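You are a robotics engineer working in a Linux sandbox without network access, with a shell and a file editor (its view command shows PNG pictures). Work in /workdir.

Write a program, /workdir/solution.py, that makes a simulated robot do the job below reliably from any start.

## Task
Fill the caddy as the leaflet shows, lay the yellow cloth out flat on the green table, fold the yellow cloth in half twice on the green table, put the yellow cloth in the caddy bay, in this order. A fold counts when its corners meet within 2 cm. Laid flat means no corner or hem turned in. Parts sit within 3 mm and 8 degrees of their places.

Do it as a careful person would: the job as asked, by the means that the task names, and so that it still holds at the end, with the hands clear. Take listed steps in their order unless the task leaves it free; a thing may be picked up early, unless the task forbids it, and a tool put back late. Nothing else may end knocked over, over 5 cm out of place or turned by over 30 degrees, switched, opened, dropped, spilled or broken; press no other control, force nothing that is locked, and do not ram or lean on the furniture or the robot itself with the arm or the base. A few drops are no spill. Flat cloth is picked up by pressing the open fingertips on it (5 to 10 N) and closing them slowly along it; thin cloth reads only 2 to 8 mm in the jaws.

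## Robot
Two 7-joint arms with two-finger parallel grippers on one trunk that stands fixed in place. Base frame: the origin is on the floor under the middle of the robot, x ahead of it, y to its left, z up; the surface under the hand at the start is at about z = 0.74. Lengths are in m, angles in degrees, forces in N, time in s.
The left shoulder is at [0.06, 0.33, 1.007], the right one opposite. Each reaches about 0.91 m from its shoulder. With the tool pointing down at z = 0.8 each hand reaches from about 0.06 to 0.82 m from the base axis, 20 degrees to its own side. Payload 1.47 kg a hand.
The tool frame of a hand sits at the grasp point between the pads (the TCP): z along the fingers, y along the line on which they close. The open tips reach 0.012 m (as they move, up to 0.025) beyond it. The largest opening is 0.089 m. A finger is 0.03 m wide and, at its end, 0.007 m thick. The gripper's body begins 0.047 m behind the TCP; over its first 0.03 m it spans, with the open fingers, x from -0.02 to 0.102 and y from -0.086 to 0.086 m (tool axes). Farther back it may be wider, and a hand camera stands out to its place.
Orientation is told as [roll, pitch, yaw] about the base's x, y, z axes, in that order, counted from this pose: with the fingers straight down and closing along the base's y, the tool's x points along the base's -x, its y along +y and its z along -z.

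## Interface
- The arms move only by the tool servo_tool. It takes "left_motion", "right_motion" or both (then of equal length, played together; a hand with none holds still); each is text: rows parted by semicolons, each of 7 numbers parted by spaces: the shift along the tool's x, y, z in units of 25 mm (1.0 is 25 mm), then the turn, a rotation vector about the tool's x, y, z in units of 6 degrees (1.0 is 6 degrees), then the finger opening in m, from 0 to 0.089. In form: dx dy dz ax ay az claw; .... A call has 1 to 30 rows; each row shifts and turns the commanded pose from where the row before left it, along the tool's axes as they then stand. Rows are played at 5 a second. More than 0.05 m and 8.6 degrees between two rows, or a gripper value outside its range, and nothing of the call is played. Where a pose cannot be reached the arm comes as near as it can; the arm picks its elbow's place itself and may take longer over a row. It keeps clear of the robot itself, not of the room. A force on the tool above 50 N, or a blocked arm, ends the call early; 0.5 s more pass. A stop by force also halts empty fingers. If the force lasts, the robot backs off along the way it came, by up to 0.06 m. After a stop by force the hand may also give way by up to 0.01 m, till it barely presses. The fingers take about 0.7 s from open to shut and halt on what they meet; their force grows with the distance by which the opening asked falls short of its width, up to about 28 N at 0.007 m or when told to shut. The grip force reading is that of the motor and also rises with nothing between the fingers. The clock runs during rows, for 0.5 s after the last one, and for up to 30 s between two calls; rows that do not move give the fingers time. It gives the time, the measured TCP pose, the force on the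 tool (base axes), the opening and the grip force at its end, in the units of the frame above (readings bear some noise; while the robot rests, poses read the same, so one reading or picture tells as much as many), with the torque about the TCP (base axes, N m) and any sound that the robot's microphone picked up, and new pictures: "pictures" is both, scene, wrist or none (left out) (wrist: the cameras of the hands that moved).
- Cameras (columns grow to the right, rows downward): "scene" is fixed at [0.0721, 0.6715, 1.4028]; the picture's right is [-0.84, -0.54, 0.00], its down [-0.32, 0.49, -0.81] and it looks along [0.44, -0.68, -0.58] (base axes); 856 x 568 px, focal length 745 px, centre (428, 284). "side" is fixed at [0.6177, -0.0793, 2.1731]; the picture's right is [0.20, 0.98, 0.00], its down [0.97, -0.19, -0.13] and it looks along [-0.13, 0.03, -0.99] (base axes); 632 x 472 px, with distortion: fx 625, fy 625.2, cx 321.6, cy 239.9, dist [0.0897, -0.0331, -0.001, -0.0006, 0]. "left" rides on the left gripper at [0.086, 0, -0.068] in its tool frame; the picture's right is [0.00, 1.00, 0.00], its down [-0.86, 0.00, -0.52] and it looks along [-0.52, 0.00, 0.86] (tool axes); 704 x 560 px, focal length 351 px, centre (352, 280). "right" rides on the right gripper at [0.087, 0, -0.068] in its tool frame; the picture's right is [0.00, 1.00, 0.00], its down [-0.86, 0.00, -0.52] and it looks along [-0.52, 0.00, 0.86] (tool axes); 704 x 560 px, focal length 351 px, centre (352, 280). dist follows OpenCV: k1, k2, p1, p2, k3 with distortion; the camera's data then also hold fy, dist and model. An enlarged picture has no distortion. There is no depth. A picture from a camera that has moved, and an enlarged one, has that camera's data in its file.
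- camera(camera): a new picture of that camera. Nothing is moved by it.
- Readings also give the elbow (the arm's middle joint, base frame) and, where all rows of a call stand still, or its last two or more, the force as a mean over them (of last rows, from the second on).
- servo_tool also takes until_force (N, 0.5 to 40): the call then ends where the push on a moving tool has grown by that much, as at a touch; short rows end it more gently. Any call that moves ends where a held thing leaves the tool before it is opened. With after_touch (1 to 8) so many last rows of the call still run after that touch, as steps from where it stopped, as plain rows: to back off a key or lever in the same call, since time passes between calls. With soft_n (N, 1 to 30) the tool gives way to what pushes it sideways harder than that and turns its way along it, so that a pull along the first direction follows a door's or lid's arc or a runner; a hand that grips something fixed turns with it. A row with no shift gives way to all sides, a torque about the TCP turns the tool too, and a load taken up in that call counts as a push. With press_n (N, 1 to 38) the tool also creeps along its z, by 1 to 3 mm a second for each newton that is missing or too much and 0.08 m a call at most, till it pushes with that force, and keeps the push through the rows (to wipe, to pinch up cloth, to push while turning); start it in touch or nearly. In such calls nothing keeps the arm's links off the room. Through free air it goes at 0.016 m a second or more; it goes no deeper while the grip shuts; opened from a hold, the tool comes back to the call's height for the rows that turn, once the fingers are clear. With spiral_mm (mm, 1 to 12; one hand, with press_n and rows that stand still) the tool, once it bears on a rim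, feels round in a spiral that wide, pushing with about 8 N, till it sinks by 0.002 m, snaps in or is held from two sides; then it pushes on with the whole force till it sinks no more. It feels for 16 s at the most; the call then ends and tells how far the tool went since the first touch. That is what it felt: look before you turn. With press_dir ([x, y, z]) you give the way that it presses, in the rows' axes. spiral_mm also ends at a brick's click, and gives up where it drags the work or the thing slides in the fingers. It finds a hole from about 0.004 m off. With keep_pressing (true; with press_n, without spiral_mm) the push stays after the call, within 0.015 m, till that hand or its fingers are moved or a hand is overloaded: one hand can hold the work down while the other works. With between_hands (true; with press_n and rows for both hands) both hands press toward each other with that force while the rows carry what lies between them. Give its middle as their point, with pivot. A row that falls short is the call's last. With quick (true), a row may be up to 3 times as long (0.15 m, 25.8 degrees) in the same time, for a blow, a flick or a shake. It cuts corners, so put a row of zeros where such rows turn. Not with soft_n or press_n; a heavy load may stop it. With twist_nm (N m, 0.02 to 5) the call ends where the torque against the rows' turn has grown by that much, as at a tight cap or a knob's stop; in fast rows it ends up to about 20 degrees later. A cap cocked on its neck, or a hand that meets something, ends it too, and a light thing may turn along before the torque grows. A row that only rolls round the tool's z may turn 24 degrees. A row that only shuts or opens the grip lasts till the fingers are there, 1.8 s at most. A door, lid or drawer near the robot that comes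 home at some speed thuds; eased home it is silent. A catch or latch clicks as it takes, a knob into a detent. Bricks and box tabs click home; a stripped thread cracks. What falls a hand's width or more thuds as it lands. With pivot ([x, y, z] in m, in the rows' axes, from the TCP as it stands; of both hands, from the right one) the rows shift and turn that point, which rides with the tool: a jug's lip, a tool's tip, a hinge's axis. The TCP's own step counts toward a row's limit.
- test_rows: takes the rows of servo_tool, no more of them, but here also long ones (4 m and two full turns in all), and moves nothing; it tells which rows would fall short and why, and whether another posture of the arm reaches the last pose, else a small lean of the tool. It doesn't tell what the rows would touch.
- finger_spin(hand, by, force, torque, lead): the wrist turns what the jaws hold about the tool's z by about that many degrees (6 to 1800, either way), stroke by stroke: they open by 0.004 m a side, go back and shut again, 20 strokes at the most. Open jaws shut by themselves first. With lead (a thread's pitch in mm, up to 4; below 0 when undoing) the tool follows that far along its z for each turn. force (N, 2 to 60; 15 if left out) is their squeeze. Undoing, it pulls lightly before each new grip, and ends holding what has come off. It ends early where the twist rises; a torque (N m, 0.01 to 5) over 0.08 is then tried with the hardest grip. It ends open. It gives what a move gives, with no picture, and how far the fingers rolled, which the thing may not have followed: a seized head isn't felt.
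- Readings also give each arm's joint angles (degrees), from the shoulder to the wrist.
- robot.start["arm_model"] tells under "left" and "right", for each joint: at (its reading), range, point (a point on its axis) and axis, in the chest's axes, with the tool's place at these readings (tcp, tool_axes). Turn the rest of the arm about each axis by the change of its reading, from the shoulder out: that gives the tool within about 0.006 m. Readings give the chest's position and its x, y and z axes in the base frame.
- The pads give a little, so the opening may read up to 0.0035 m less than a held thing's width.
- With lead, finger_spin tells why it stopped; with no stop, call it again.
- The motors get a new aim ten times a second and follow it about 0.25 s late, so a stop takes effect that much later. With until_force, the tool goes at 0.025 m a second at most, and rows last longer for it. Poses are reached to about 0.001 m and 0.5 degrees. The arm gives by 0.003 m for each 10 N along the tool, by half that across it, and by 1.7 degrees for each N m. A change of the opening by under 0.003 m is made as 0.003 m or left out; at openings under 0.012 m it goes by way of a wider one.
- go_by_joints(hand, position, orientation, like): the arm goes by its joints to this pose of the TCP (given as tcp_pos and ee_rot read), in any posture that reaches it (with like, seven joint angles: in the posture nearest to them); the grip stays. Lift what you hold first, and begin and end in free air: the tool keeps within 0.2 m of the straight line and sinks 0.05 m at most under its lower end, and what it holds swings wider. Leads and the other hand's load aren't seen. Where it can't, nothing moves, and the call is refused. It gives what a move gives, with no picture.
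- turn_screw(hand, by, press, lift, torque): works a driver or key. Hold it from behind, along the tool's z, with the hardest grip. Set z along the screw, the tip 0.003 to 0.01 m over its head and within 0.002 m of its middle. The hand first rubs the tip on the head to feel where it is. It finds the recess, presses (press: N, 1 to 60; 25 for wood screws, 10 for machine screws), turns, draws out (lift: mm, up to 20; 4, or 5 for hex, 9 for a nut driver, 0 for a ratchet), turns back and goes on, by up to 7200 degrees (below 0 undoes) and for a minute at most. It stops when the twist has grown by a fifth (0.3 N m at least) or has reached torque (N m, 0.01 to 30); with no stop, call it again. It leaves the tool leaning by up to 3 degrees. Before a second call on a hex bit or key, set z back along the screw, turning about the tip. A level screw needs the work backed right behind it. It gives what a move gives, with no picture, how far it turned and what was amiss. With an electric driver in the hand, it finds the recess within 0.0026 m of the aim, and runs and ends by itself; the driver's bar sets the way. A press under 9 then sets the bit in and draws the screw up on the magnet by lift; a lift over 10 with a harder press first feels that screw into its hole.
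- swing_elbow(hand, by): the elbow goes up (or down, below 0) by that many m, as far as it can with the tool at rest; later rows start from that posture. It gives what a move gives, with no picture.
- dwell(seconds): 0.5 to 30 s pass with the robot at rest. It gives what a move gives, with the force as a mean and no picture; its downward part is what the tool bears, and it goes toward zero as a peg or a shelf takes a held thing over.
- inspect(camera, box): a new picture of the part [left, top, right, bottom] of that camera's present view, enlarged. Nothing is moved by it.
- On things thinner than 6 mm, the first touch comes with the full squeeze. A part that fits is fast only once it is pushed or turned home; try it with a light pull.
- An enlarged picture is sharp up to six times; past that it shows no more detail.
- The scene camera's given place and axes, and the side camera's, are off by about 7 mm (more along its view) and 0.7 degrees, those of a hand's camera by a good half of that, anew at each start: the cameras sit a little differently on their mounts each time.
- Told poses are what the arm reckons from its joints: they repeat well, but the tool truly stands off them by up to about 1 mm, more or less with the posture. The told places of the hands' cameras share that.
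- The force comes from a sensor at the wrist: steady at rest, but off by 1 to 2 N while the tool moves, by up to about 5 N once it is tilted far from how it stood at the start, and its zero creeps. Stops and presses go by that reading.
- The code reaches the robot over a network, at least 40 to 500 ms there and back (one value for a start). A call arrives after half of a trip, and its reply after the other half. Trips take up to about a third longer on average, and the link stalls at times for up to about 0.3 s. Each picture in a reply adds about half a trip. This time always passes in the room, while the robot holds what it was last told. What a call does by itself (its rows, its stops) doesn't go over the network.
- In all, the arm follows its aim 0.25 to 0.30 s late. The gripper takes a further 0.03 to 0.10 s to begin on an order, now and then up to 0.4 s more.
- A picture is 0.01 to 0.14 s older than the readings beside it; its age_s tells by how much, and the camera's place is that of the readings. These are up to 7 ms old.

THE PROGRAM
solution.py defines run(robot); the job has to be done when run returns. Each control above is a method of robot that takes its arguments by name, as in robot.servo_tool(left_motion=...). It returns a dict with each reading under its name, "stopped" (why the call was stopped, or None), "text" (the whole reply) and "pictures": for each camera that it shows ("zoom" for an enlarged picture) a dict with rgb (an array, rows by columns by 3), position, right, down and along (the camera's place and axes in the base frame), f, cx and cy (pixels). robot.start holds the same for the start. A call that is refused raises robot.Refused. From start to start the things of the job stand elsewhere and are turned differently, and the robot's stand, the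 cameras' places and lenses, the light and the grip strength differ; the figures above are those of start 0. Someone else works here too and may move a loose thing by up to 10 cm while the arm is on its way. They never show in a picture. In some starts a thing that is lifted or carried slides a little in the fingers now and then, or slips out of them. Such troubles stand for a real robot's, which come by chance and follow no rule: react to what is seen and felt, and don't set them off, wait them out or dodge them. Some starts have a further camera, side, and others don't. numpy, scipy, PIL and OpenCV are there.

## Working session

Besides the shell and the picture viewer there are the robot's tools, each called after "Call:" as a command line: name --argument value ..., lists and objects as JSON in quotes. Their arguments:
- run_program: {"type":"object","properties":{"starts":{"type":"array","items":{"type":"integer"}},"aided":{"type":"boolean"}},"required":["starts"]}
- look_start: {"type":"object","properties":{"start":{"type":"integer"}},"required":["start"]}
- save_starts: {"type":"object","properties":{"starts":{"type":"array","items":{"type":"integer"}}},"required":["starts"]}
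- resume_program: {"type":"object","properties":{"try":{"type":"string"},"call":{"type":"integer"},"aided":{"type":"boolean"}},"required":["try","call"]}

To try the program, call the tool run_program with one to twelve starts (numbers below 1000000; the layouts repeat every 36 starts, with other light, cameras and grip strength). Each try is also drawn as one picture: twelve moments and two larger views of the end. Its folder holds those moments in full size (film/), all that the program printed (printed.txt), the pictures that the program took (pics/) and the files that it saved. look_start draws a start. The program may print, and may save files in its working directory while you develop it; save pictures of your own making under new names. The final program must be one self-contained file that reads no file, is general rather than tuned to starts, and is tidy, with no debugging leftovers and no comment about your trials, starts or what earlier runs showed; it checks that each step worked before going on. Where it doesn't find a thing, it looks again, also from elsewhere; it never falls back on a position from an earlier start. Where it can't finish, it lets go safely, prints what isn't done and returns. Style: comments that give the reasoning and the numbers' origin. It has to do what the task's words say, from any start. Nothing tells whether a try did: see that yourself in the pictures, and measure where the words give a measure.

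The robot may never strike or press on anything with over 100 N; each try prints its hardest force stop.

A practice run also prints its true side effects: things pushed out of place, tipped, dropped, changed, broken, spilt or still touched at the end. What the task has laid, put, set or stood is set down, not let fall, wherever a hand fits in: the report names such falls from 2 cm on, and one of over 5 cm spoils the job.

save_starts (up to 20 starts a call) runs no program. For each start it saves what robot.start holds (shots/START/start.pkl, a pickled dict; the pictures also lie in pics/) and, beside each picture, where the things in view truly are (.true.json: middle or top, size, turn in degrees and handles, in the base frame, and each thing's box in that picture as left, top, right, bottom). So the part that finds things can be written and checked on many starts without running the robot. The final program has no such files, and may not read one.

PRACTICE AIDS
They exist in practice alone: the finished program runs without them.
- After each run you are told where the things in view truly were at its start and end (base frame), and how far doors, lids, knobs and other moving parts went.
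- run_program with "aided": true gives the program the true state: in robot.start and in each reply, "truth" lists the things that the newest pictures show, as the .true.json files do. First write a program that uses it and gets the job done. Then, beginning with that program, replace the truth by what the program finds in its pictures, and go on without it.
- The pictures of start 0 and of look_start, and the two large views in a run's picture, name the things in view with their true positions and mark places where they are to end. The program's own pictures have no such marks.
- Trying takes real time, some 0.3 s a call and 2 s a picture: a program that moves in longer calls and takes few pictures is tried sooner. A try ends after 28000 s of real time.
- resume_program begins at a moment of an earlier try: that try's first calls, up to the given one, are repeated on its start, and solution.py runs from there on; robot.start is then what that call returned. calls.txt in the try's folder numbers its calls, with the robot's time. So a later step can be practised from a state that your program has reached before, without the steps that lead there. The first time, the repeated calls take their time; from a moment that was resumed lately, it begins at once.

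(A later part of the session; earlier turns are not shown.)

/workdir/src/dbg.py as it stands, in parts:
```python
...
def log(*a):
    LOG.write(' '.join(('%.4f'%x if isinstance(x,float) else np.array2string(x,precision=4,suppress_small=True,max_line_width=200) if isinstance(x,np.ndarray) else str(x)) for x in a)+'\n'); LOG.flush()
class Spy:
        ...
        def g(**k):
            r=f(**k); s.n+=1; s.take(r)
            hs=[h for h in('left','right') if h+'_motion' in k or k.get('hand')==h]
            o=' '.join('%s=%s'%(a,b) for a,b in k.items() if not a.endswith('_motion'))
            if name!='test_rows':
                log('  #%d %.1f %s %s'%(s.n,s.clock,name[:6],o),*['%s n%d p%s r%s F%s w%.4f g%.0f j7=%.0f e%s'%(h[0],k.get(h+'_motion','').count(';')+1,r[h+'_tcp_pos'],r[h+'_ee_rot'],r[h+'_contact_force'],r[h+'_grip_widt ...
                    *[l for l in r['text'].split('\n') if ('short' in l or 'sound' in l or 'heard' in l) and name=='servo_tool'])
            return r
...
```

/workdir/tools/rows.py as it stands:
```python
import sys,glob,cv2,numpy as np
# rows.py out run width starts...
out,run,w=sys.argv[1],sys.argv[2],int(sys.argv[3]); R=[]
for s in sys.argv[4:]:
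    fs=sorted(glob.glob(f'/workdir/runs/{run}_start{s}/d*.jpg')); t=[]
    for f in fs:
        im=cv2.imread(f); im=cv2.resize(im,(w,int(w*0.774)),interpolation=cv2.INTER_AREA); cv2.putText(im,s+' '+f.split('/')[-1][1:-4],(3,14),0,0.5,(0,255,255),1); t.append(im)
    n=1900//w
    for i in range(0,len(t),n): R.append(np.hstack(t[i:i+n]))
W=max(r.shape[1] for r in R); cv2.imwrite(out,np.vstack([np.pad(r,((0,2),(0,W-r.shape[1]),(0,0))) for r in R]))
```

Call:
run_program --starts '[0,1,3,22,31,32,5,8,14,19,25,30]' --aided true

```text
start 0: the program ran to its end; ended at 617 s after 304 calls; force stops 0; side effects: none; picture: runs/022_start0/film.png
truly, at the start (base frame, m): black cream jar middle [0.624, -0.269, 0.765], turned 148.0 degrees; brown cream jar middle [0.366, -0.242, 0.765], turned 126.0 degrees; red cream jar middle [0.53, -0.237, 0.765], turned -140.0 degrees; round dauber middle [0.543, -0.324, 0.775], turned -176.0 degrees; small cleaner bottle middle [0.306, -0.398, 0.796], turned -63.0 degrees; proofing spray can middle [0.452, -0.28, 0.801], turned -170.0 degrees; suede rubber pack middle [0.471, -0.421, 0.77], turned 37.0 degrees; lace pack middle [0.381, -0.323, 0.776], turned -64.0 degrees; yellow cloth middle [0.435, 0.275, 0.761], its own corners [[0.502, 0.338, 0.75], [0.496, 0.23, 0.741], [0.489, 0.199, 0.741], [0.344, 0.357, 0.741]], 23% lying open; green table top [0.62, 0.08, 0.74], turned -90.0 degrees; caddy bay top [0.422, -0.06, 0.746], turned -90.0 degrees; wooden caddy middle [0.48, -0.06, 0.758], turned -90.0 degrees
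truly, at the end (base frame, m): black cream jar middle [0.624, -0.269, 0.765], turned 148.0 degrees; brown cream jar middle [0.366, -0.242, 0.765], turned 126.0 degrees; red cream jar middle [0.53, -0.237, 0.765], turned -140.0 degrees; round dauber middle [0.543, -0.324, 0.775], turned -176.0 degrees; small cleaner bottle middle [0.306, -0.398, 0.796], turned -63.0 degrees; proofing spray can middle [0.452, -0.28, 0.801], turned -170.0 degrees; suede rubber pack middle [0.471, -0.421, 0.77], turned 37.0 degrees; lace pack middle [0.381, -0.323, 0.776], turned -64.0 degrees; yellow cloth middle [0.494, 0.251, 0.742], its own corners [[0.344, 0.388, 0.749], [0.359, 0.114, 0.741], [0.647, 0.111, 0.742], [0.625, 0.391, 0.751]], 98% lying open; green table top [0.62, 0.08, 0.74], turned -90.0 degrees; caddy bay top [0.422, -0.06, 0.746], turned -90.0 degrees; wooden caddy middle [0.48, -0.06, 0.758], turned -90.0 degrees; leaflet middle [0.82, -0.129, 0.873], turned -96.0 degrees
23 66 89 100 84 74 93 95 80 43 62 76 TROUBLE it did not come to lie flat

start 1: the program ran to its end; ended at 554 s after 295 calls; force stops 0; side effects: none; picture: runs/022_start1/film.png
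truly, at the start (base frame, m): black cream jar middle [0.573, -0.269, 0.765], turned -172.0 degrees; brown cream jar middle [0.263, -0.174, 0.765], turned 69.0 degrees; red cream jar middle [0.678, -0.154, 0.765], turned 44.0 degrees; round dauber middle [0.604, -0.112, 0.775], turned 142.0 degrees; small cleaner bottle middle [0.417, -0.19, 0.796], turned -79.0 degrees; proofing spray can middle [0.48, -0.108, 0.801], turned 58.0 degrees; suede rubber pack middle [0.312, -0.285, 0.77], turned -115.0 degrees; lace pack middle [0.336, -0.128, 0.776], turned -49.0 degrees; yellow cloth middle [0.51, 0.366, 0.76], its own corners [[0.557, 0.44, 0.741], [0.567, 0.345, 0.741], [0.588, 0.327, 0.741], [0.411, 0.407, 0.741]], 21% lying open; green table top [0.57, 0.23, 0.74], turned -90.0 degrees; caddy bay top [0.373, 0.09, 0.746], turned -90.0 degrees; wooden caddy middle [0.43, 0.09, 0.758], turned -90.0 degrees; leaflet middle [0.763, 0.126, 0.873], turned -92.0 degrees
truly, at the end (base frame, m): black cream jar middle [0.573, -0.269, 0.765], turned -172.0 degrees; brown cream jar middle [0.263, -0.174, 0.765], turned 69.0 degrees; red cream jar middle [0.678, -0.154, 0.765], turned 44.0 degrees; round dauber middle [0.604, -0.112, 0.775], turned 142.0 degrees; small cleaner bottle middle [0.417, -0.19, 0.796], turned -79.0 degrees; proofing spray can middle [0.48, -0.108, 0.801], turned 58.0 degrees; suede rubber pack middle [0.312, -0.285, 0.77], turned -115.0 degrees; lace pack middle [0.336, -0.128, 0.776], turned -49.0 degrees; yellow cloth middle [0.467, 0.385, 0.743], its own corners [[0.303, 0.51, 0.748], [0.373, 0.28, 0.741], [0.611, 0.257, 0.746], [0.537, 0.537, 0.743]], 87% lying open; green table top [0.57, 0.23, 0.74], turned -90.0 degrees; caddy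 bay top [0.373, 0.09, 0.746], turned -90.0 degrees; wooden caddy middle [0.43, 0.09, 0.758], turned -90.0 degrees; leaflet middle [0.763, 0.126, 0.873], turned -92.0 degrees
21 38 41 42 48 54 71 85 79 93 95 98 TROUBLE it did not come to lie flat

start 3: the program ran to its end; ended at 558 s after 288 calls; force stops 0; side effects: none; picture: runs/022_start3/film.png
truly, at the start (base frame, m): black cream jar middle [0.785, -0.209, 0.765], turned 72.0 degrees; brown cream jar middle [0.391, -0.19, 0.765], turned -124.0 degrees; red cream jar middle [0.455, -0.28, 0.765], turned 36.0 degrees; round dauber middle [0.661, -0.313, 0.775], turned -100.0 degrees; small cleaner bottle middle [0.661, -0.138, 0.796], turned -85.0 degrees; proofing spray can middle [0.466, -0.183, 0.801], turned 43.0 degrees; suede rubber pack middle [0.584, -0.277, 0.77], turned -149.0 degrees; lace pack middle [0.601, -0.185, 0.776], turned 95.0 degrees; yellow cloth middle [0.6, 0.43, 0.759], its own corners [[0.675, 0.483, 0.744], [0.644, 0.382, 0.742], [0.642, 0.367, 0.742], [0.534, 0.533, 0.741]], 22% lying open; green table top [0.67, 0.18, 0.74], turned -90.0 degrees; caddy bay top [0.473, 0.04, 0.746], turned -90.0 degrees; wooden caddy middle [0.53, 0.04, 0.758], turned -90.0 degrees
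truly, at the end (base frame, m): black cream jar middle [0.785, -0.209, 0.765], turned 72.0 degrees; brown cream jar middle [0.391, -0.19, 0.765], turned -124.0 degrees; red cream jar middle [0.455, -0.28, 0.765], turned 36.0 degrees; round dauber middle [0.661, -0.313, 0.775], turned -100.0 degrees; small cleaner bottle middle [0.661, -0.138, 0.796], turned -85.0 degrees; proofing spray can middle [0.466, -0.183, 0.801], turned 43.0 degrees; suede rubber pack middle [0.584, -0.277, 0.77], turned -149.0 degrees; lace pack middle [0.601, -0.185, 0.776], turned 95.0 degrees; yellow cloth middle [0.518, 0.371, 0.753], its own corners [[0.478, 0.227, 0.759], [0.487, 0.359, 0.744], [0.566, 0.517, 0.741], [0.481, 0.421, 0.754]], 32% lying open; green table top [0.67, 0.18, 0.74], turned -90.0 degrees; caddy bay top [0.473, 0.04, 0.746], turned -90.0 degrees; wooden caddy middle [0.53, 0.04, 0.758], turned -90.0 degrees; leaflet middle [0.838, 0.078, 0.873], turned -92.0 degrees
22 42 73 74 82 89 98 98 98 86 91 ! stopped in row 18 (left  28 TROUBLE it did not come to lie flat

start 22: the program ran to its end; ended at 630 s after 293 calls; force stops 0; side effects: none; picture: runs/022_start22/film.png
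truly, at the start (base frame, m): black cream jar middle [0.585, -0.49, 0.765], turned -153.0 degrees; brown cream jar middle [0.725, -0.497, 0.765], turned 105.0 degrees; red cream jar middle [0.623, -0.572, 0.765], turned -126.0 degrees; round dauber middle [0.512, -0.527, 0.775], turned -57.0 degrees; small cleaner bottle middle [0.662, -0.658, 0.796], turned -3.0 degrees; proofing spray can middle [0.822, -0.448, 0.801], turned -92.0 degrees; suede rubber pack middle [0.603, -0.695, 0.77], turned -98.0 degrees; lace pack middle [0.547, -0.618, 0.776], turned 26.0 degrees; yellow cloth middle [0.606, 0.038, 0.762], its own corners [[0.681, 0.099, 0.759], [0.646, -0.002, 0.741], [0.658, -0.017, 0.748], [0.503, 0.117, 0.741]], 21% lying open; green table top [0.77, -0.17, 0.74], turned -90.0 degrees; caddy bay top [0.572, -0.31, 0.746], turned -90.0 degrees; wooden caddy middle [0.63, -0.31, 0.758], turned -90.0 degrees
truly, at the end (base frame, m): black cream jar middle [0.585, -0.49, 0.765], turned -153.0 degrees; brown cream jar middle [0.725, -0.497, 0.765], turned 105.0 degrees; red cream jar middle [0.623, -0.572, 0.765], turned -126.0 degrees; round dauber middle [0.512, -0.527, 0.775], turned -57.0 degrees; small cleaner bottle middle [0.662, -0.658, 0.796], turned -3.0 degrees; proofing spray can middle [0.822, -0.448, 0.801], turned -92.0 degrees; suede rubber pack middle [0.603, -0.695, 0.77], turned -98.0 degrees; lace pack middle [0.547, -0.618, 0.776], turned 26.0 degrees; yellow cloth middle [0.646, -0.002, 0.742], its own corners [[0.501, -0.148, 0.741], [0.782, -0.135, 0.767], [0.745, 0.143, 0.752], [0.507, 0.146, 0.741]], 91% lying open; green table top [0.77, -0.17, 0.74], turned -90.0 degrees; caddy bay top [0.572, -0.31, 0.746], turned -90.0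 degrees; wooden caddy middle [0.63, -0.31, 0.758], turned -90.0 degrees; leaflet middle [0.972, -0.332, 0.873], turned -86.0 degrees
21 41 64 98 89 94 ! stopped in row 16 (left  37 32 43 49 97 88 TROUBLE it did not come to lie flat

start 31: the program ran to its end; ended at 548 s after 282 calls; force stops 0; side effects: none; picture: runs/022_start31/film.png
truly, at the start (base frame, m): black cream jar middle [0.489, -0.364, 0.765], turned 157.0 degrees; brown cream jar middle [0.685, -0.467, 0.765], turned 156.0 degrees; red cream jar middle [0.732, -0.383, 0.765], turned 140.0 degrees; round dauber middle [0.459, -0.245, 0.775], turned -96.0 degrees; small cleaner bottle middle [0.721, -0.265, 0.796], turned -28.0 degrees; proofing spray can middle [0.621, -0.278, 0.801], turned 85.0 degrees; suede rubber pack middle [0.476, -0.304, 0.77], turned 164.0 degrees; lace pack middle [0.911, -0.292, 0.776], turned 176.0 degrees; yellow cloth middle [0.697, 0.337, 0.76], its own corners [[0.737, 0.412, 0.742], [0.731, 0.325, 0.741], [0.757, 0.302, 0.745], [0.569, 0.365, 0.741]], 20% lying open; green table top [0.77, 0.08, 0.74], turned -90.0 degrees; caddy bay top [0.572, -0.06, 0.746], turned -90.0 degrees; wooden caddy middle [0.63, -0.06, 0.758], turned -90.0 degrees
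truly, at the end (base frame, m): black cream jar middle [0.489, -0.364, 0.765], turned 157.0 degrees; brown cream jar middle [0.685, -0.467, 0.765], turned 156.0 degrees; red cream jar middle [0.732, -0.383, 0.765], turned 140.0 degrees; round dauber middle [0.459, -0.245, 0.775], turned -96.0 degrees; small cleaner bottle middle [0.721, -0.265, 0.796], turned -28.0 degrees; proofing spray can middle [0.621, -0.278, 0.801], turned 85.0 degrees; suede rubber pack middle [0.476, -0.304, 0.77], turned 164.0 degrees; lace pack middle [0.911, -0.292, 0.776], turned 176.0 degrees; yellow cloth middle [0.647, 0.246, 0.743], its own corners [[0.54, 0.072, 0.741], [0.806, 0.179, 0.742], [0.77, 0.413, 0.743], [0.496, 0.339, 0.755]], 90% lying open; green table top [0.77, 0.08, 0.74], turned -90.0 degrees; caddy bay top [0.572, -0.06, 0.746], turned -90.0 degrees; leaflet middle [0.938, -0.015, 0.873], turned -98.0 degrees; wooden caddy middle [0.63, -0.06, 0.758], turned -90.0 degrees
20 32 36 73 70 87 74 ! the cloth is not in the  25 38 83 ! the cloth is not in the  36 59 TROUBLE it did not come to lie flat

start 32: the program ran to its end; ended at 521 s after 266 calls; force stops 0; side effects: none; picture: runs/022_start32/film.png
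truly, at the start (base frame, m): black cream jar middle [0.839, -0.334, 0.765], turned 25.0 degrees; brown cream jar middle [0.637, -0.324, 0.765], turned -114.0 degrees; red cream jar middle [0.483, -0.365, 0.765], turned 21.0 degrees; round dauber middle [0.665, -0.235, 0.775], turned 143.0 degrees; small cleaner bottle middle [0.58, -0.211, 0.796], turned 49.0 degrees; proofing spray can middle [0.748, -0.24, 0.801], turned -146.0 degrees; suede rubber pack middle [0.672, -0.407, 0.77], turned -102.0 degrees; lace pack middle [0.5, -0.267, 0.776], turned -67.0 degrees; yellow cloth middle [0.625, 0.32, 0.759], its own corners [[0.703, 0.343, 0.759], [0.649, 0.287, 0.741], [0.668, 0.262, 0.741], [0.555, 0.417, 0.741]], 21% lying open; green table top [0.77, 0.13, 0.74], turned -90.0 degrees; caddy bay top [0.572, -0.01, 0.746], turned -90.0 degrees; wooden caddy middle [0.63, -0.01, 0.758], turned -90.0 degrees
truly, at the end (base frame, m): black cream jar middle [0.839, -0.334, 0.765], turned 25.0 degrees; brown cream jar middle [0.637, -0.324, 0.765], turned -114.0 degrees; red cream jar middle [0.483, -0.365, 0.765], turned 21.0 degrees; round dauber middle [0.665, -0.235, 0.775], turned 143.0 degrees; small cleaner bottle middle [0.58, -0.211, 0.796], turned 49.0 degrees; proofing spray can middle [0.748, -0.24, 0.801], turned -146.0 degrees; suede rubber pack middle [0.672, -0.407, 0.77], turned -102.0 degrees; lace pack middle [0.5, -0.267, 0.776], turned -67.0 degrees; yellow cloth middle [0.643, 0.292, 0.742], its own corners [[0.523, 0.127, 0.741], [0.741, 0.193, 0.742], [0.717, 0.45, 0.75], [0.486, 0.419, 0.741]], 86% lying open; green table top [0.77, 0.13, 0.74], turned -90.0 degrees; caddy bay top [0.572, -0.01, 0.746], turned -90.0 degrees; wooden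 caddy middle [0.63, -0.01, 0.758], turned -90.0 degrees; leaflet middle [0.95, -0.04, 0.873], turned -91.0 degrees
21 50 90 98 89 34 51 36 51 43 86 99 TROUBLE it did not come to lie flat

start 5: the program ran to its end; ended at 635 s after 311 calls; force stops 0; side effects: none; picture: runs/022_start5/film.png
truly, at the start (base frame, m): black cream jar middle [0.695, -0.332, 0.765], turned 79.0 degrees; brown cream jar middle [0.456, -0.431, 0.765], turned -20.0 degrees; red cream jar middle [0.603, -0.27, 0.765], turned 91.0 degrees; round dauber middle [0.542, -0.231, 0.775], turned -157.0 degrees; small cleaner bottle middle [0.643, -0.436, 0.796], turned 141.0 degrees; proofing spray can middle [0.514, -0.35, 0.801], turned 164.0 degrees; suede rubber pack middle [0.742, -0.225, 0.77], turned -158.0 degrees; lace pack middle [0.552, -0.413, 0.776], turned 95.0 degrees; yellow cloth middle [0.675, 0.236, 0.763], its own corners [[0.73, 0.307, 0.746], [0.732, 0.189, 0.741], [0.727, 0.159, 0.741], [0.584, 0.315, 0.749]], 22% lying open; green table top [0.72, 0.08, 0.74], turned -90.0 degrees; caddy bay top [0.522, -0.06, 0.746], turned -90.0 degrees; wooden caddy middle [0.58, -0.06, 0.758], turned -90.0 degrees
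truly, at the end (base frame, m): black cream jar middle [0.695, -0.332, 0.765], turned 79.0 degrees; brown cream jar middle [0.456, -0.431, 0.765], turned -20.0 degrees; red cream jar middle [0.603, -0.27, 0.765], turned 91.0 degrees; small cleaner bottle middle [0.643, -0.436, 0.796], turned 141.0 degrees; proofing spray can middle [0.514, -0.35, 0.801], turned 164.0 degrees; suede rubber pack middle [0.742, -0.225, 0.77], turned -158.0 degrees; lace pack middle [0.552, -0.413, 0.776], turned 95.0 degrees; yellow cloth middle [0.601, 0.298, 0.741], its own corners [[0.484, 0.123, 0.742], [0.755, 0.198, 0.748], [0.714, 0.471, 0.742], [0.43, 0.407, 0.741]], 98% lying open; green table top [0.72, 0.08, 0.74], turned -90.0 degrees; caddy bay top [0.522, -0.06, 0.746], turned -90.0 degrees; wooden caddy middle [0.58, -0.06, 0.758], turned -90.0 degrees; leaflet middle [0.909, -0.071, 0.873], turned -86.0 degrees
22 44 75 84 90 98 97 98 96 87 87 94 TROUBLE it did not come to lie flat

start 8: the program ran to its end; ended at 365 s after 194 calls; force stops 0; side effects: none; picture: runs/022_start8/film.png
truly, at the start (base frame, m): black cream jar middle [0.507, -0.466, 0.765], turned -96.0 degrees; brown cream jar middle [0.629, -0.282, 0.765], turned 105.0 degrees; red cream jar middle [0.484, -0.369, 0.765], turned 172.0 degrees; round dauber middle [0.414, -0.407, 0.775], turned -100.0 degrees; small cleaner bottle middle [0.674, -0.501, 0.796], turned 134.0 degrees; proofing spray can middle [0.733, -0.423, 0.801], turned -83.0 degrees; suede rubber pack middle [0.422, -0.34, 0.77], turned -175.0 degrees; lace pack middle [0.673, -0.42, 0.776], turned 57.0 degrees; yellow cloth middle [0.581, 0.231, 0.762], its own corners [[0.641, 0.308, 0.745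], [0.622, 0.219, 0.741], [0.644, 0.213, 0.746], [0.448, 0.263, 0.748]], 21% lying open; green table top [0.67, 0.03, 0.74], turned -90.0 degrees; caddy bay top [0.472, -0.11, 0.746], turned -90.0 degrees; wooden caddy middle [0.53, -0.11, 0.758], turned -90.0 degrees
truly, at the end (base frame, m): black cream jar middle [0.507, -0.466, 0.765], turned -96.0 degrees; brown cream jar middle [0.629, -0.282, 0.765], turned 105.0 degrees; red cream jar middle [0.484, -0.369, 0.765], turned 172.0 degrees; round dauber middle [0.414, -0.407, 0.775], turned -100.0 degrees; small cleaner bottle middle [0.674, -0.501, 0.796], turned 134.0 degrees; proofing spray can middle [0.733, -0.423, 0.801], turned -83.0 degrees; suede rubber pack middle [0.422, -0.34, 0.77], turned -175.0 degrees; lace pack middle [0.673, -0.42, 0.776], turned 57.0 degrees; yellow cloth middle [0.461, -0.079, 0.758], its own corners [[0.422, 0.022, 0.741], [0.515, -0.064, 0.773], [0.556, -0.123, 0.784], [0.429, 0.025, 0.758]], 33% lying open; green table top [0.67, 0.03, 0.74], turned -90.0 degrees; caddy bay top [0.472, -0.11, 0.746], turned -90.0 degrees; wooden caddy middle [0.53, -0.11, 0.758], turned -90.0 degrees; leaflet middle [0.885, -0.14, 0.873], turned -91.0 degrees
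21 58 85 95 91 98 F1 [ 9. 19.] [4. 9.] F2 [79.] [79.] BAY [202.] [197.]

start 14: the program ran to its end; ended at 494 s after 278 calls; force stops 0; side effects: none; picture: runs/022_start14/film.png
truly, at the start (base frame, m): black cream jar middle [0.661, -0.271, 0.765], turned -38.0 degrees; brown cream jar middle [0.631, -0.355, 0.765], turned -106.0 degrees; red cream jar middle [0.378, -0.352, 0.765], turned 23.0 degrees; round dauber middle [0.471, -0.246, 0.775], turned -168.0 degrees; small cleaner bottle middle [0.373, -0.243, 0.796], turned -170.0 degrees; proofing spray can middle [0.726, -0.138, 0.801], turned -99.0 degrees; suede rubber pack middle [0.566, -0.211, 0.77], turned 170.0 degrees; lace pack middle [0.468, -0.309, 0.776], turned -11.0 degrees; yellow cloth middle [0.538, 0.337, 0.759], its own corners [[0.616, 0.367, 0.744], [0.564, 0.304, 0.741], [0.577, 0.262, 0.744], [0.477, 0.453, 0.741]], 21% lying open; green table top [0.67, 0.13, 0.74], turned -90.0 degrees; caddy bay top [0.472, -0.01, 0.746], turned -90.0 degrees; wooden caddy middle [0.53, -0.01, 0.758], turned -90.0 degrees
truly, at the end (base frame, m): black cream jar middle [0.661, -0.271, 0.765], turned -38.0 degrees; brown cream jar middle [0.631, -0.355, 0.765], turned -106.0 degrees; red cream jar middle [0.378, -0.352, 0.765], turned 23.0 degrees; round dauber middle [0.471, -0.246, 0.775], turned -168.0 degrees; small cleaner bottle middle [0.373, -0.243, 0.796], turned -170.0 degrees; proofing spray can middle [0.726, -0.138, 0.801], turned -99.0 degrees; suede rubber pack middle [0.566, -0.211, 0.77], turned 170.0 degrees; lace pack middle [0.468, -0.309, 0.776], turned -11.0 degrees; yellow cloth middle [0.566, 0.316, 0.742], its own corners [[0.695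, 0.152, 0.745], [0.405, 0.19, 0.743], [0.441, 0.481, 0.742], [0.696, 0.427, 0.76]], 96% lying open; green table top [0.67, 0.13, 0.74], turned -90.0 degrees; caddy bay top [0.472, -0.01, 0.746], turned -90.0 degrees; wooden caddy middle [0.53, -0.01, 0.758], turned -90.0 degrees; leaflet middle [0.87, -0.028, 0.873], turned -90.0 degrees
21 41 53 93 89 96 87 85 94 71 56 53 TROUBLE it did not come to lie flat

start 19: the program ran to its end; ended at 624 s after 300 calls; force stops 0; side effects: none; picture: runs/022_start19/film.png
truly, at the start (base frame, m): black cream jar middle [0.434, -0.427, 0.765], turned -67.0 degrees; brown cream jar middle [0.505, -0.299, 0.765], turned 126.0 degrees; red cream jar middle [0.61, -0.289, 0.765], turned 51.0 degrees; round dauber middle [0.373, -0.336, 0.775], turned 39.0 degrees; small cleaner bottle middle [0.631, -0.221, 0.796], turned 112.0 degrees; proofing spray can middle [0.38, -0.231, 0.801], turned 133.0 degrees; suede rubber pack middle [0.433, -0.362, 0.77], turned -151.0 degrees; lace pack middle [0.53, -0.413, 0.776], turned 1.0 degrees; yellow cloth middle [0.563, 0.249, 0.761], its own corners [[0.632, 0.315, 0.744], [0.625, 0.223, 0.744], [0.624, 0.195, 0.741], [0.433, 0.258, 0.741]], 22% lying open; green table top [0.67, 0.08, 0.74], turned -90.0 degrees; caddy bay top [0.472, -0.06, 0.746], turned -90.0 degrees; wooden caddy middle [0.53, -0.06, 0.758], turned -90.0 degrees
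truly, at the end (base frame, m): black cream jar middle [0.434, -0.427, 0.765], turned -67.0 degrees; brown cream jar middle [0.505, -0.299, 0.765], turned 126.0 degrees; red cream jar middle [0.61, -0.289, 0.765], turned 51.0 degrees; round dauber middle [0.373, -0.336, 0.775], turned 39.0 degrees; small cleaner bottle middle [0.631, -0.221, 0.796], turned 112.0 degrees; proofing spray can middle [0.38, -0.231, 0.801], turned 133.0 degrees; suede rubber pack middle [0.433, -0.362, 0.77], turned -151.0 degrees; lace pack middle [0.53, -0.413, 0.776], turned 1.0 degrees; yellow cloth middle [0.566, 0.23, 0.742], its own corners [[0.648, 0.387, 0.746], [0.412, 0.358, 0.741], [0.44, 0.068, 0.741], [0.653, 0.122, 0.742]], 87% lying open; green table top [0.67, 0.08, 0.74], turned -90.0 degrees; caddy bay top [0.472, -0.06, 0.746], turned -90.0 degrees; wooden caddy middle [0.53, -0.06, 0.758], turned -90.0 degrees; leaflet middle [0.854, -0.081, 0.873], turned -94.0 degrees
22 73 98 97 99 98 89 95 99 96 100 96 TROUBLE it did not come to lie flat

start 25: the program ran to its end; ended at 270 s after 149 calls; force stops 0; side effects: none; picture: runs/022_start25/film.png
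truly, at the start (base frame, m): black cream jar middle [0.727, -0.51, 0.765], turned 16.0 degrees; brown cream jar middle [0.617, -0.406, 0.765], turned 116.0 degrees; red cream jar middle [0.607, -0.326, 0.765], turned -100.0 degrees; round dauber middle [0.414, -0.382, 0.775], turned 128.0 degrees; small cleaner bottle middle [0.488, -0.472, 0.796], turned 127.0 degrees; proofing spray can middle [0.556, -0.546, 0.801], turned 95.0 degrees; suede rubber pack middle [0.688, -0.432, 0.77], turned 101.0 degrees; lace pack middle [0.532, -0.37, 0.776], turned 120.0 degrees; yellow cloth middle [0.595, 0.113, 0.761], its own corners [[0.657, 0.166, 0.747], [0.644, 0.09, 0.741], [0.65, 0.064, 0.762], [0.488, 0.176, 0.741]], 21% lying open; green table top [0.72, -0.02, 0.74], turned -90.0 degrees; caddy bay top [0.522, -0.16, 0.746], turned -90.0 degrees; wooden caddy middle [0.58, -0.16, 0.758], turned -90.0 degrees
truly, at the end (base frame, m): black cream jar middle [0.727, -0.51, 0.765], turned 16.0 degrees; brown cream jar middle [0.617, -0.406, 0.765], turned 116.0 degrees; red cream jar middle [0.607, -0.326, 0.765], turned -100.0 degrees; round dauber middle [0.414, -0.382, 0.775], turned 128.0 degrees; small cleaner bottle middle [0.488, -0.472, 0.796], turned 127.0 degrees; proofing spray can middle [0.556, -0.546, 0.801], turned 95.0 degrees; suede rubber pack middle [0.688, -0.432, 0.77], turned 101.0 degrees; lace pack middle [0.532, -0.37, 0.776], turned 120.0 degrees; yellow cloth middle [0.506, -0.147, 0.757], its own corners [[0.45, -0.022, 0.79], [0.584, -0.096, 0.747], [0.562, -0.104, 0.749], [0.476, -0.045, 0.765]], 30% lying open; green table top [0.72, -0.02, 0.74], turned -90.0 degrees; caddy bay top [0.522, -0.16, 0.746], turned -90.0 degrees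; wooden caddy middle [0.58, -0.16, 0.758], turned -90.0 degrees; leaflet middle [0.875, -0.11, 0.873], turned -85.0 degrees
21 31 47 48 99 F1 [14. 25.] [10. 25.] F2 [139.] [139.] BAY [159.] [153.]

start 30: the program ran to its end; ended at 89 s after 48 calls; force stops 1, the hardest at 58 N; side effects: shine cloth is still touched; picture: runs/022_start30/film.png
truly, at the start (base frame, m): black cream jar middle [0.619, -0.278, 0.765], turned 103.0 degrees; brown cream jar middle [0.383, -0.298, 0.765], turned -164.0 degrees; red cream jar middle [0.596, -0.449, 0.765], turned -100.0 degrees; round dauber middle [0.447, -0.336, 0.775], turned 93.0 degrees; small cleaner bottle middle [0.551, -0.279, 0.796], turned -92.0 degrees; proofing spray can middle [0.677, -0.384, 0.801], turned 21.0 degrees; suede rubber pack middle [0.446, -0.399, 0.77], turned 57.0 degrees; lace pack middle [0.317, -0.302, 0.776], turned 125.0 degrees; yellow cloth middle [0.441, 0.274, 0.76], its own corners [[0.532, 0.306, 0.75], [0.468, 0.223, 0.741], [0.463, 0.206, 0.741], [0.358, 0.375, 0.741]], 22% lying open; green table top [0.62, 0.08, 0.74], turned -90.0 degrees; caddy bay top [0.422, -0.06, 0.746], turned -90.0 degrees; wooden caddy middle [0.48, -0.06, 0.758], turned -90.0 degrees; leaflet middle [0.801, -0.041, 0.873], turned -97.0 degrees
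truly, at the end (base frame, m): black cream jar middle [0.619, -0.278, 0.765], turned 103.0 degrees; brown cream jar middle [0.383, -0.298, 0.765], turned -164.0 degrees; red cream jar middle [0.596, -0.449, 0.765], turned -100.0 degrees; round dauber middle [0.447, -0.336, 0.775], turned 93.0 degrees; small cleaner bottle middle [0.551, -0.279, 0.796], turned -92.0 degrees; proofing spray can middle [0.677, -0.384, 0.801], turned 21.0 degrees; suede rubber pack middle [0.446, -0.399, 0.77], turned 57.0 degrees; lace pack middle [0.317, -0.302, 0.776], turned 125.0 degrees; yellow cloth middle [0.587, 0.272, 0.853], its own corners [[0.524, 0.248, 0.793], [0.632, 0.444, 0.748], [0.606, 0.25, 0.768], [0.544, 0.099, 0.955]], 38% lying open; green table top [0.62, 0.08, 0.74], turned -90.0 degrees; caddy bay top [0.422, -0.06, 0.746], turned -90.0 degrees; wooden caddy middle [0.48, -0.06, 0.758], turned -90.0 degrees; leaflet middle [0.801, -0.041, 0.873], turned -97.0 degrees
22 45 TROUBLE stopped (left hand): the force on the tool passed its limit at 58 N (the readings are from after the stop); the commanded pose is now the measured one
```

```bash
cd /workdir; python3 tools/rows.py v/a.png 022 158 0 1 3 22 31 32 5 8 14 19 25; for s in 8 25; do grep -A9 "STATE F1" runs/022_start$s/log.txt | grep -v "^  #" | cut -c1-200;  grep -E "SHUT|GRIP|STATE" runs/022_start$s/log.txt | tail -7 | cut -c1-200; done; tail -12 runs/022_start30/log.txt | cut -c1-330
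```

```text
STATE F1 0.0431 0.0033 True [0.2934 0.1451 0.2961 0.147 ] 3d [0.0092 0.0193] 2d [0.0045 0.0092] [[0.567, 0.354, 0.741], [0.56, 0.348, 0.758], [0.584, 0.056, 0.757], [0.58, 0.058, 0.749]]
   SHUT [('left', 0.0032, 28.0, 12.3)]
STATE F1 0.0431 0.0033 True [0.2934 0.1451 0.2961 0.147 ] 3d [0.0092 0.0193] 2d [0.0045 0.0092] [[0.567, 0.354, 0.741], [0.56, 0.348, 0.758], [0.584, 0.056, 0.757], [0.58, 0.058, 0.749]]
   SHUT [('left', 0.0032, 28.0, 12.3)]
   GRIP [('left', 0.0032, 27.6, 0.055, 0)]
STATE F2 0.0234 0.0129 True [0.1475 0.1444 0.1807 0.147 ] 3d [0.0786] 2d [0.0786] [[0.534, 0.173, 0.741], [0.518, 0.25, 0.741], [0.562, 0.217, 0.754], [0.557, 0.207, 0.754]]
   SHUT [('left', 0.0024, 27.4, 9.9)]
   GRIP [('left', 0.0024, 27.9, 0.04, 0)]
STATE BAY 0.0301 0.0644 True [0.2344 0.177  0.2726 0.1183] 3d [0.2021] 2d [0.1974] [[0.422, 0.022, 0.741], [0.515, -0.064, 0.773], [0.556, -0.123, 0.784], [0.429, 0.025, 0.758]]
STATE F1 0.0435 0.0054 True [0.291  0.1496 0.2976 0.1465] 3d [0.0145 0.0255] 2d [0.0104 0.0255] [[0.594, 0.361, 0.741], [0.597, 0.351, 0.751], [0.594, 0.062, 0.741], [0.577, 0.081, 0.741]]
   SHUT [('left', 0.0106, 24.8, 8.9)]
STATE F1 0.0435 0.0054 True [0.291  0.1496 0.2976 0.1465] 3d [0.0145 0.0255] 2d [0.0104 0.0255] [[0.594, 0.361, 0.741], [0.597, 0.351, 0.751], [0.594, 0.062, 0.741], [0.577, 0.081, 0.741]]
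   SHUT [('left', 0.0106, 24.8, 8.9)]
   GRIP [('left', 0.0106, 24.5, 0.055, 0)]
STATE F2 0.0220 0.0368 True [0.2237 0.1317 0.1332 0.1502] 3d [0.1388] 2d [0.1388] [[0.515, 0.285, 0.741], [0.591, 0.217, 0.741], [0.565, 0.194, 0.755], [0.493, 0.148, 0.741]]
   SHUT [('left', 0.0027, 27.9, 9.6)]
   GRIP [('left', 0.0027, 27.7, 0.04, 0)]
STATE BAY 0.0281 0.0508 True [0.2844 0.1505 0.1851 0.1783] 3d [0.159] 2d [0.1531] [[0.45, -0.022, 0.79], [0.584, -0.096, 0.747], [0.562, -0.104, 0.749], [0.476, -0.045, 0.765]]
   SHUT [('right', 0.0067, 15.9, 8.0), ('left', 0.0031, 5.9, 6.9)]
  #41 71.0 servo_  l n4 p[0.4904, 0.4127, 0.7848] r[-0.1, 0.0, -89.6] F[-0.4, -0.3, -0.2] w0.0031 g5 j7=79 e[0.17 0.35 1.28] r n4 p[0.4533, 0.1571, 0.7836] r[0.1, 0.2, -140.8] F[-0.4, 0.0, -0.1] w0.0031 g28 j7=13 e[ 0.21 -0.15  1.19]
   GRIP [('right', 0.0031, 27.8, 0.04, 0), ('left', 0.0031, 5.0, 0.04, 0)]
  #42 74.5 servo_  l n13 p[0.3222, 0.4572, 1.0951] r[0.0, -0.1, -90.0] F[-0.2, -0.4, 0.1] w0.0031 g5 j7=70 e[-0.07  0.31  1.27] r n13 p[0.3225, 0.2007, 1.0958] r[-0.2, 0.0, -90.1] F[-0.4, 0.0, -0.2] w0.0031 g28 j7=-23 e[ 0.15 -0.18  1.24]
  #43 77.4 servo_ until_force=3 l n25 p[0.3219, 0.5005, 1.0956] r[0.0, -0.2, -90.1] F[-0.4, -3.1, 0.1] w0.0031 g4 j7=64 e[-0.06  0.31  1.28] STOP stopped in row 11 (left hand): the force on the tool changed by as much as was asked; the commanded pose now lies on the row's line, as far along as the tool got
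   STRETCH 0.2579 0.2930
  #44 82.7 servo_  l n23 p[0.603, 0.494, 0.7702] r[0.0, 0.1, -90.0] F[-0.7, -2.5, 1.5] w0.0031 g5 j7=69 e[0.26 0.37 1.22] r n23 p[0.5986, 0.1969, 0.7739] r[8.7, 8.5, -89.2] F[-0.4, 2.5, 1.1] w0.0031 g28 j7=-42 e[ 0.28 -0.14  1.08]
   LAID [0.0031, 0.0031] [array([-1.2424048e-17,  1.0000000e-01]), array([8.61318292, 8.55547395])] [np.True_, np.True_] 0.2600 0.3300
  #45 84.1 servo_  l n3 p[0.6026, 0.4945, 0.7702] r[0.0, 0.1, -90.0] F[-0.2, -0.4, 0.2] w0.0143 g0 j7=69 e[0.26 0.37 1.22] r n3 p[0.5988, 0.1955, 0.7725] r[8.7, 8.4, -89.2] F[-0.4, 0.4, -0.4] w0.0140 g0 j7=-42 e[ 0.28 -0.14  1.09]
  #46 85.4 servo_  l n3 p[0.6377, 0.4941, 0.7696] r[-0.1, 0.1, -90.0] F[-0.3, -0.2, 0.5] w0.0244 g0 j7=70 e[0.28 0.37 1.2 ] r n3 p[0.629, 0.1961, 0.7733] r[8.7, 8.5, -89.2] F[-0.3, 0.5, 0.2] w0.0241 g0 j7=-46 e[ 0.28 -0.13  1.  ] right hand out of reach, approached as far as the arm can: row 3 (row 3: the arm is stretched; short
  #47 86.9 servo_  l n3 p[0.6378, 0.4946, 0.8202] r[0.0, 0.2, -90.0] F[-0.4, -0.3, 0.2] w0.0244 g0 j7=70 e[0.27 0.37 1.22] r n3 p[0.628, 0.1952, 0.8226] r[8.8, 8.5, -89.2] F[-0.3, 0.2, -0.1] w0.0241 g0 j7=-46 e[ 0.28 -0.13  1.03]
  #48 89.0 go_by_ hand=right position=[0.36041026160518974, -0.14056558319615967, 0.96] orientation=[0.0, 0.0, -89.85523440120606] like=[32.2061651057062, -21.766515539996043, 0.0, 139.6973002716634, -0.002941904955318722, 62.063549258780576, -57.93756620555554] r n1 p[0.5377, 0.0932, 0.9666] r[6.8, 8.1, -86.5] F[6.0, 20.1, -7.7
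```

View /workdir/v/a.png

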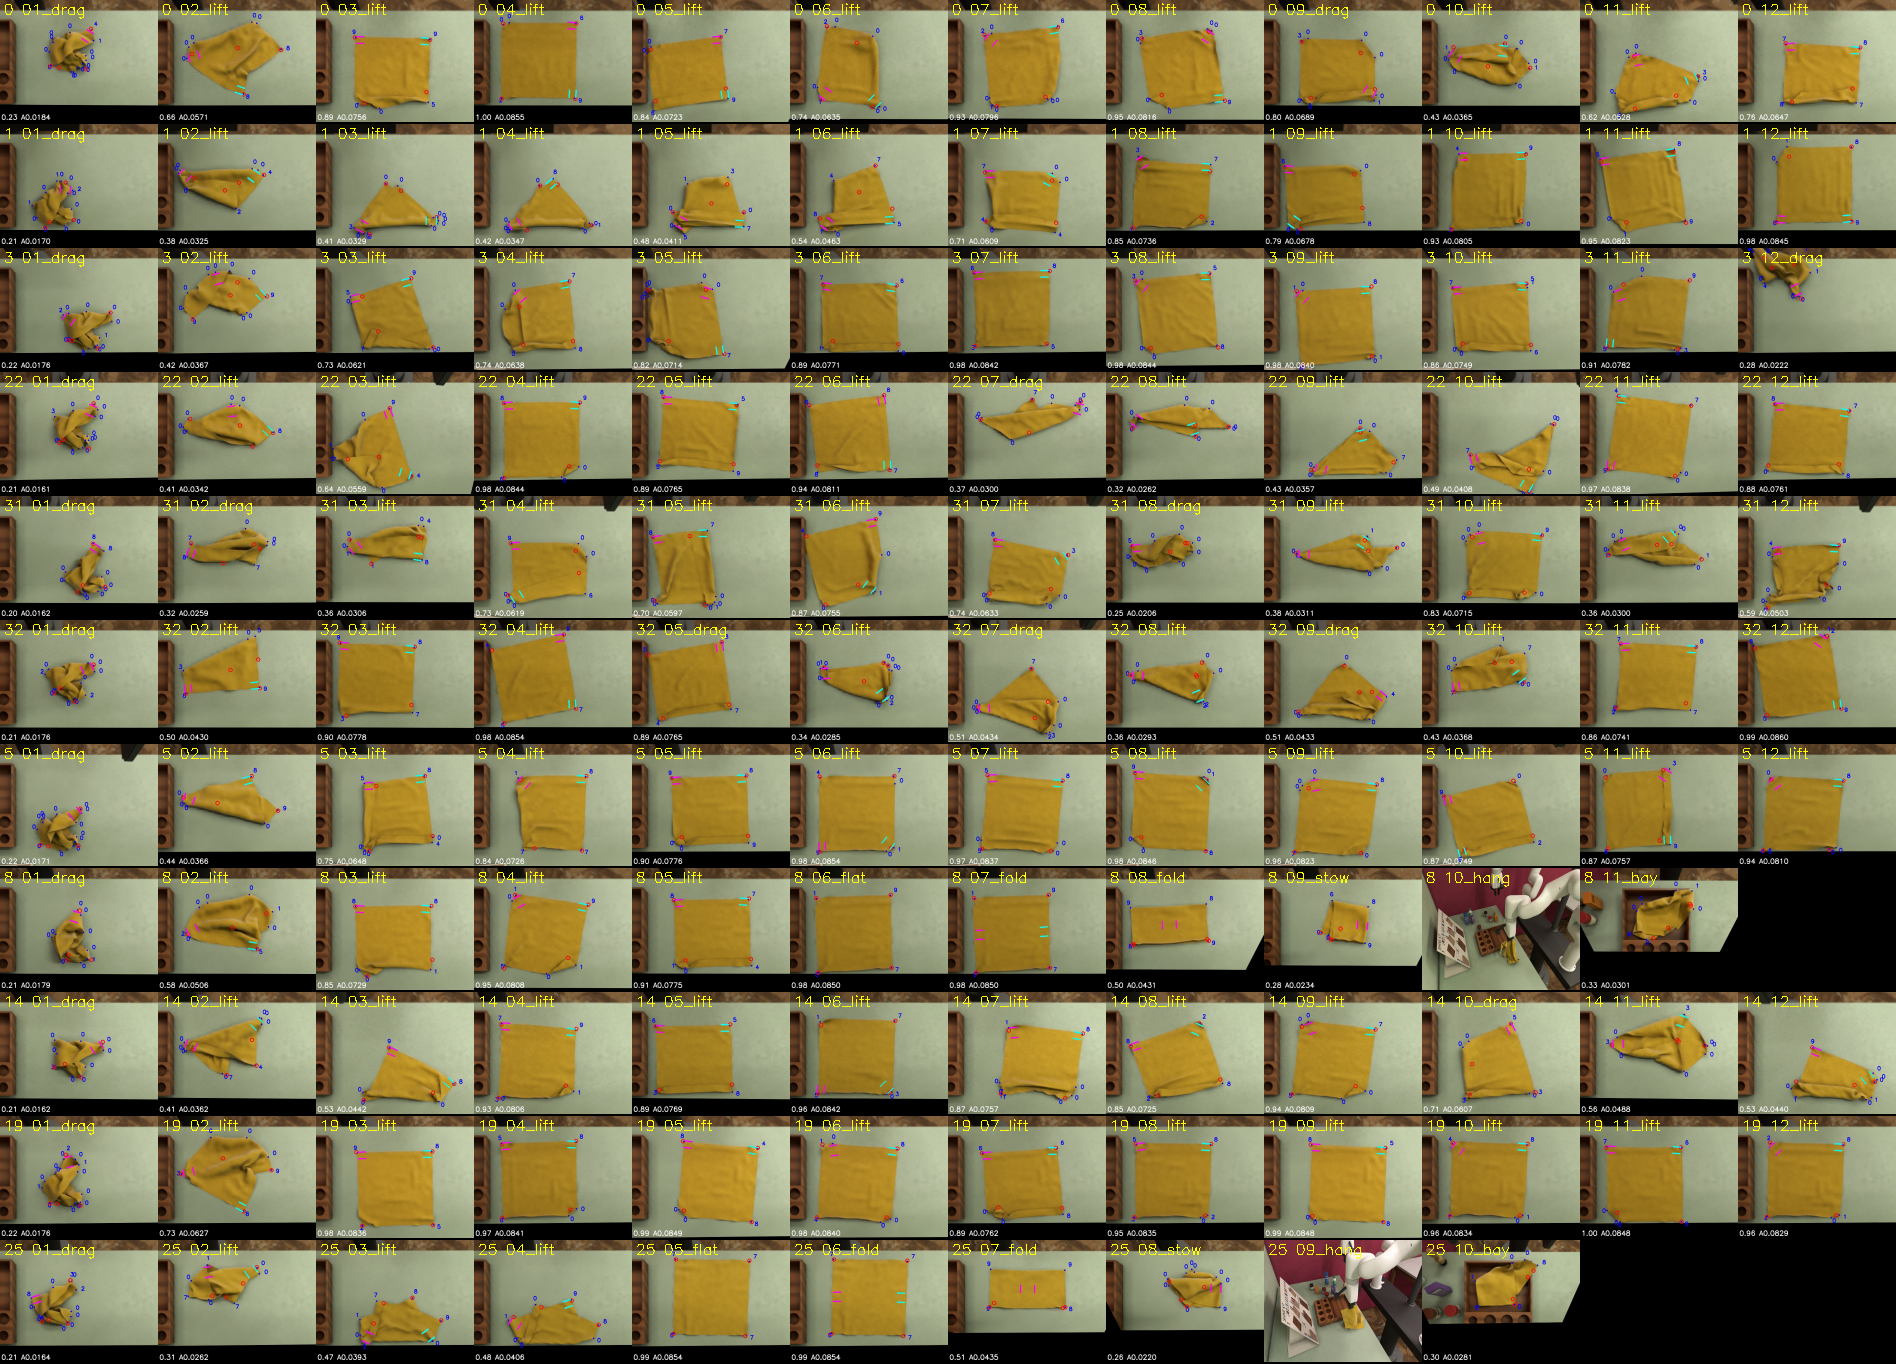

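```bash
cd /workdir && cat > tools/tab.py <<'E'
import sys,re,glob
for d in sorted(glob.glob(f'/workdir/runs/{sys.argv[1]}_start*')):
    L=[l for l in open(d+'/log.txt') if not l.startswith('  #')]; cur=None; k=0
    for l in L:
        t=l.split()
        if not t: continue
        if t[0]=='STATE' and t[1][0]=='0':
            k+=1
            if cur and (float(t[2])>0.8): print(d.split('start')[1],k,cur,'->',t[2][:4],'%.0f'%(1000*float(t[4])),t[5][0])
            cur=t[2][:4]
        elif t[0]=='GRIP' and cur: cur+=' '+' '.join('%s%.1f/%.0fN/o%.0f/s%d'%(g[0][0],g[1]*1000,g[2],g[3]*1000,g[4]) for g in eval(l[l.index('['):]))
        elif t[0]=='REGRIP' and cur: cur+=' RE'+' '.join('%s%.1f'%(g[0][0],g[1]*1000) for g in eval(l[l.index('['):]))
        elif t[0]=='STRETCH' and cur: cur+=' S'
E
python3 tools/tab.py 022 | grep "o26.*o26"; tail -1 runs/022_start30/log.txt | cut -c320-700; grep -h "STOP" runs/022_start*/log.txt | grep -v "as much as was asked" | sed 's/.*STOP//' | cut -c1-150
```

```text
0 4 0.89 r1.5/28N/o26/s0 l2.0/28N/o26/s0 -> 1.00 11 F
0 5 1.00 r2.0/28N/o26/s36 l0.0/22N/o26/s0 REl2.7 -> 0.84 17 F
1 11 0.93 r1.9/28N/o26/s0 l1.5/28N/o26/s0 S -> 0.95 26 F
1 12 0.95 r1.9/28N/o26/s0 l1.9/28N/o26/s0 -> 0.98 25 F
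14 4 0.53 r2.0/28N/o26/s36 l0.0/22N/o26/s0 REl8.8 -> 0.93 18 F
14 5 0.93 r2.0/28N/o26/s0 l0.0/22N/o26/s0 REl2.8 -> 0.89 8 F
14 6 0.89 r2.0/28N/o26/s0 l2.4/28N/o26/s0 -> 0.96 12 F
19 4 0.98 r2.1/3N/o26/s0 l1.7/28N/o26/s0 -> 0.97 20 F
19 5 0.97 r2.1/28N/o26/s0 l0.0/14N/o26/s0 REl2.7 -> 0.99 20 F
19 6 0.99 r2.1/28N/o26/s0 l2.3/10N/o26/s0 -> 0.98 13 F
19 8 0.89 r2.1/28N/o26/s0 l2.3/25N/o26/s0 -> 0.95 8 F
19 9 0.95 r2.3/28N/o26/s0 l0.0/23N/o26/s0 REl2.7 -> 0.99 11 F
19 10 0.99 r2.1/28N/o26/s0 l2.3/25N/o26/s0 -> 0.96 9 F
19 12 1.00 r2.1/28N/o26/s0 l2.1/28N/o26/s0 -> 0.96 9 F
22 5 0.98 r1.7/25N/o26/s0 l0.0/20N/o26/s0 REl2.8 -> 0.89 8 F
22 6 0.89 r0.3/0N/o26/s0 l1.1/24N/o26/s0 REr2.8 -> 0.94 8 F
22 12 0.97 r1.7/25N/o26/s9 l2.5/25N/o26/s18 -> 0.88 6 F
3 7 0.89 r2.0/28N/o26/s0 l2.4/7N/o26/s0 -> 0.98 7 F
3 8 0.98 r2.0/28N/o26/s0 l1.6/27N/o26/s0 -> 0.98 22 F
3 11 0.86 r2.0/28N/o26/s0 l2.0/21N/o26/s0 -> 0.91 32 F
31 6 0.70 r0.3/0N/o26/s0 l1.5/28N/o26/s18 REr2.8 S -> 0.87 19 F
32 3 0.50 r2.3/6N/o26/s27 l0.0/21N/o26/s0 REl2.3 -> 0.90 12 F
32 4 0.90 r0.0/19N/o26/s0 l2.1/26N/o26/s0 REr2.7 -> 0.98 4 T
32 5 0.98 r2.1/26N/o26/s36 l2.1/26N/o26/s0 -> 0.89 5 F
32 12 0.86 r2.7/7N/o26/s0 l1.7/26N/o26/s0 -> 0.99 8 F
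5 4 0.75 r2.4/27N/o26/s0 l0.0/21N/o26/s0 REl2.7 S -> 0.84 12 F
5 6 0.90 r2.0/19N/o26/s0 l1.6/27N/o26/s0 -> 0.98 8 F
5 8 0.97 r2.0/8N/o26/s0 l0.4/0N/o26/s0 REl2.7 -> 0.98 28 F
5 11 0.87 r1.6/27N/o26/s27 l2.0/27N/o26/s9 S -> 0.87 16 F
8 4 0.85 r1.5/29N/o26/s0 l0.0/17N/o26/s0 REl2.7 -> 0.95 23 F
8 6 0.91 r1.5/28N/o26/s0 l1.5/23N/o26/s0 -> 0.98 7 T
 20.1, -7.7] w0.0232 g0 j7=-51 e[ 0.2  -0.22  1.25] STOP stopped (left hand): the force on the tool passed its limit at 58 N (the readings are from after the stop); the commanded pose is now the measured one
 stopped in row 4 (left hand): the held thing left the tool; the commanded pose is now the measured one
 stopped in row 4 (left hand): the held thing left the tool; the commanded pose is now the measured one
 stopped in row 4 (left hand): the held thing left the tool; the commanded pose is now the measured one
 stopped in row 4 (left hand): the held thing left the tool; the commanded pose is now the measured one
 stopped in row 4 (left hand): the held thing left the tool; the commanded pose is now the measured one
 stopped in row 4 (left hand): the held thing left the tool; the commanded pose is now the measured one
 stopped in row 4 (left hand): the held thing left the tool; the commanded pose is now the measured one
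 stopped in row 4 (left hand): the held thing left the tool; the commanded pose is now the measured one
 stopped in row 16 (left hand): the held thing left the tool; the commanded pose is now the measured one
 stopped in row 4 (left hand): the held thing left the tool; the commanded pose is now the measured one
 stopped in row 4 (left hand): the held thing left the tool; the commanded pose is now the measured one
 stopped in row 4 (left hand): the held thing left the tool; the commanded pose is now the measured one
 stopped in row 18 (left hand): the held thing left the tool; the commanded pose is now the measured one
 stopped (left hand): the force on the tool passed its limit at 58 N (the readings are from after the stop); the commanded pose is now the measured on
 stopped in row 4 (right hand): the held thing left the tool; the commanded pose is now the measured one
 stopped in row 12 (left hand): the held thing left the tool; the commanded pose is now the measured one
 stopped in row 13 (right hand): the held thing left the tool; the commanded pose is now the measured one
 stopped in row 4 (left hand): the held thing left the tool; the commanded pose is now the measured one
 stopped in row 4 (left hand): the held thing left the tool; the commanded pose is now the measured one
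 stopped in row 4 (left hand): the held thing left the tool; the commanded pose is now the measured one
```

```bash
cd /workdir && python3 - <<'E'
import cv2,glob,numpy as np
def g(s,k): return cv2.imread(glob.glob(f'runs/022_start{s}/d{k:02d}*.jpg')[0])[60:440,90:470]
A=[g(19,k) for k in (3,4,5,6,7)]; B=[g(19,k) for k in (8,9,10,11,12)]; C=[g(0,4),g(3,7),g(3,8),g(3,9),g(8,5)]
F=sorted(glob.glob('runs/022_start30/film/*'))[-5:]
D=[cv2.resize(cv2.imread(f),(380,252)) for f in F]
cv2.imwrite('v/a.png',np.vstack([np.hstack(r) for r in (A,B,C,D)])); print(F)
E
```

```text
['runs/022_start30/film/07_57s.png', 'runs/022_start30/film/08_69s.png', 'runs/022_start30/film/09_75s.png', 'runs/022_start30/film/10_89s.png', 'runs/022_start30/film/11_89s.png']
```

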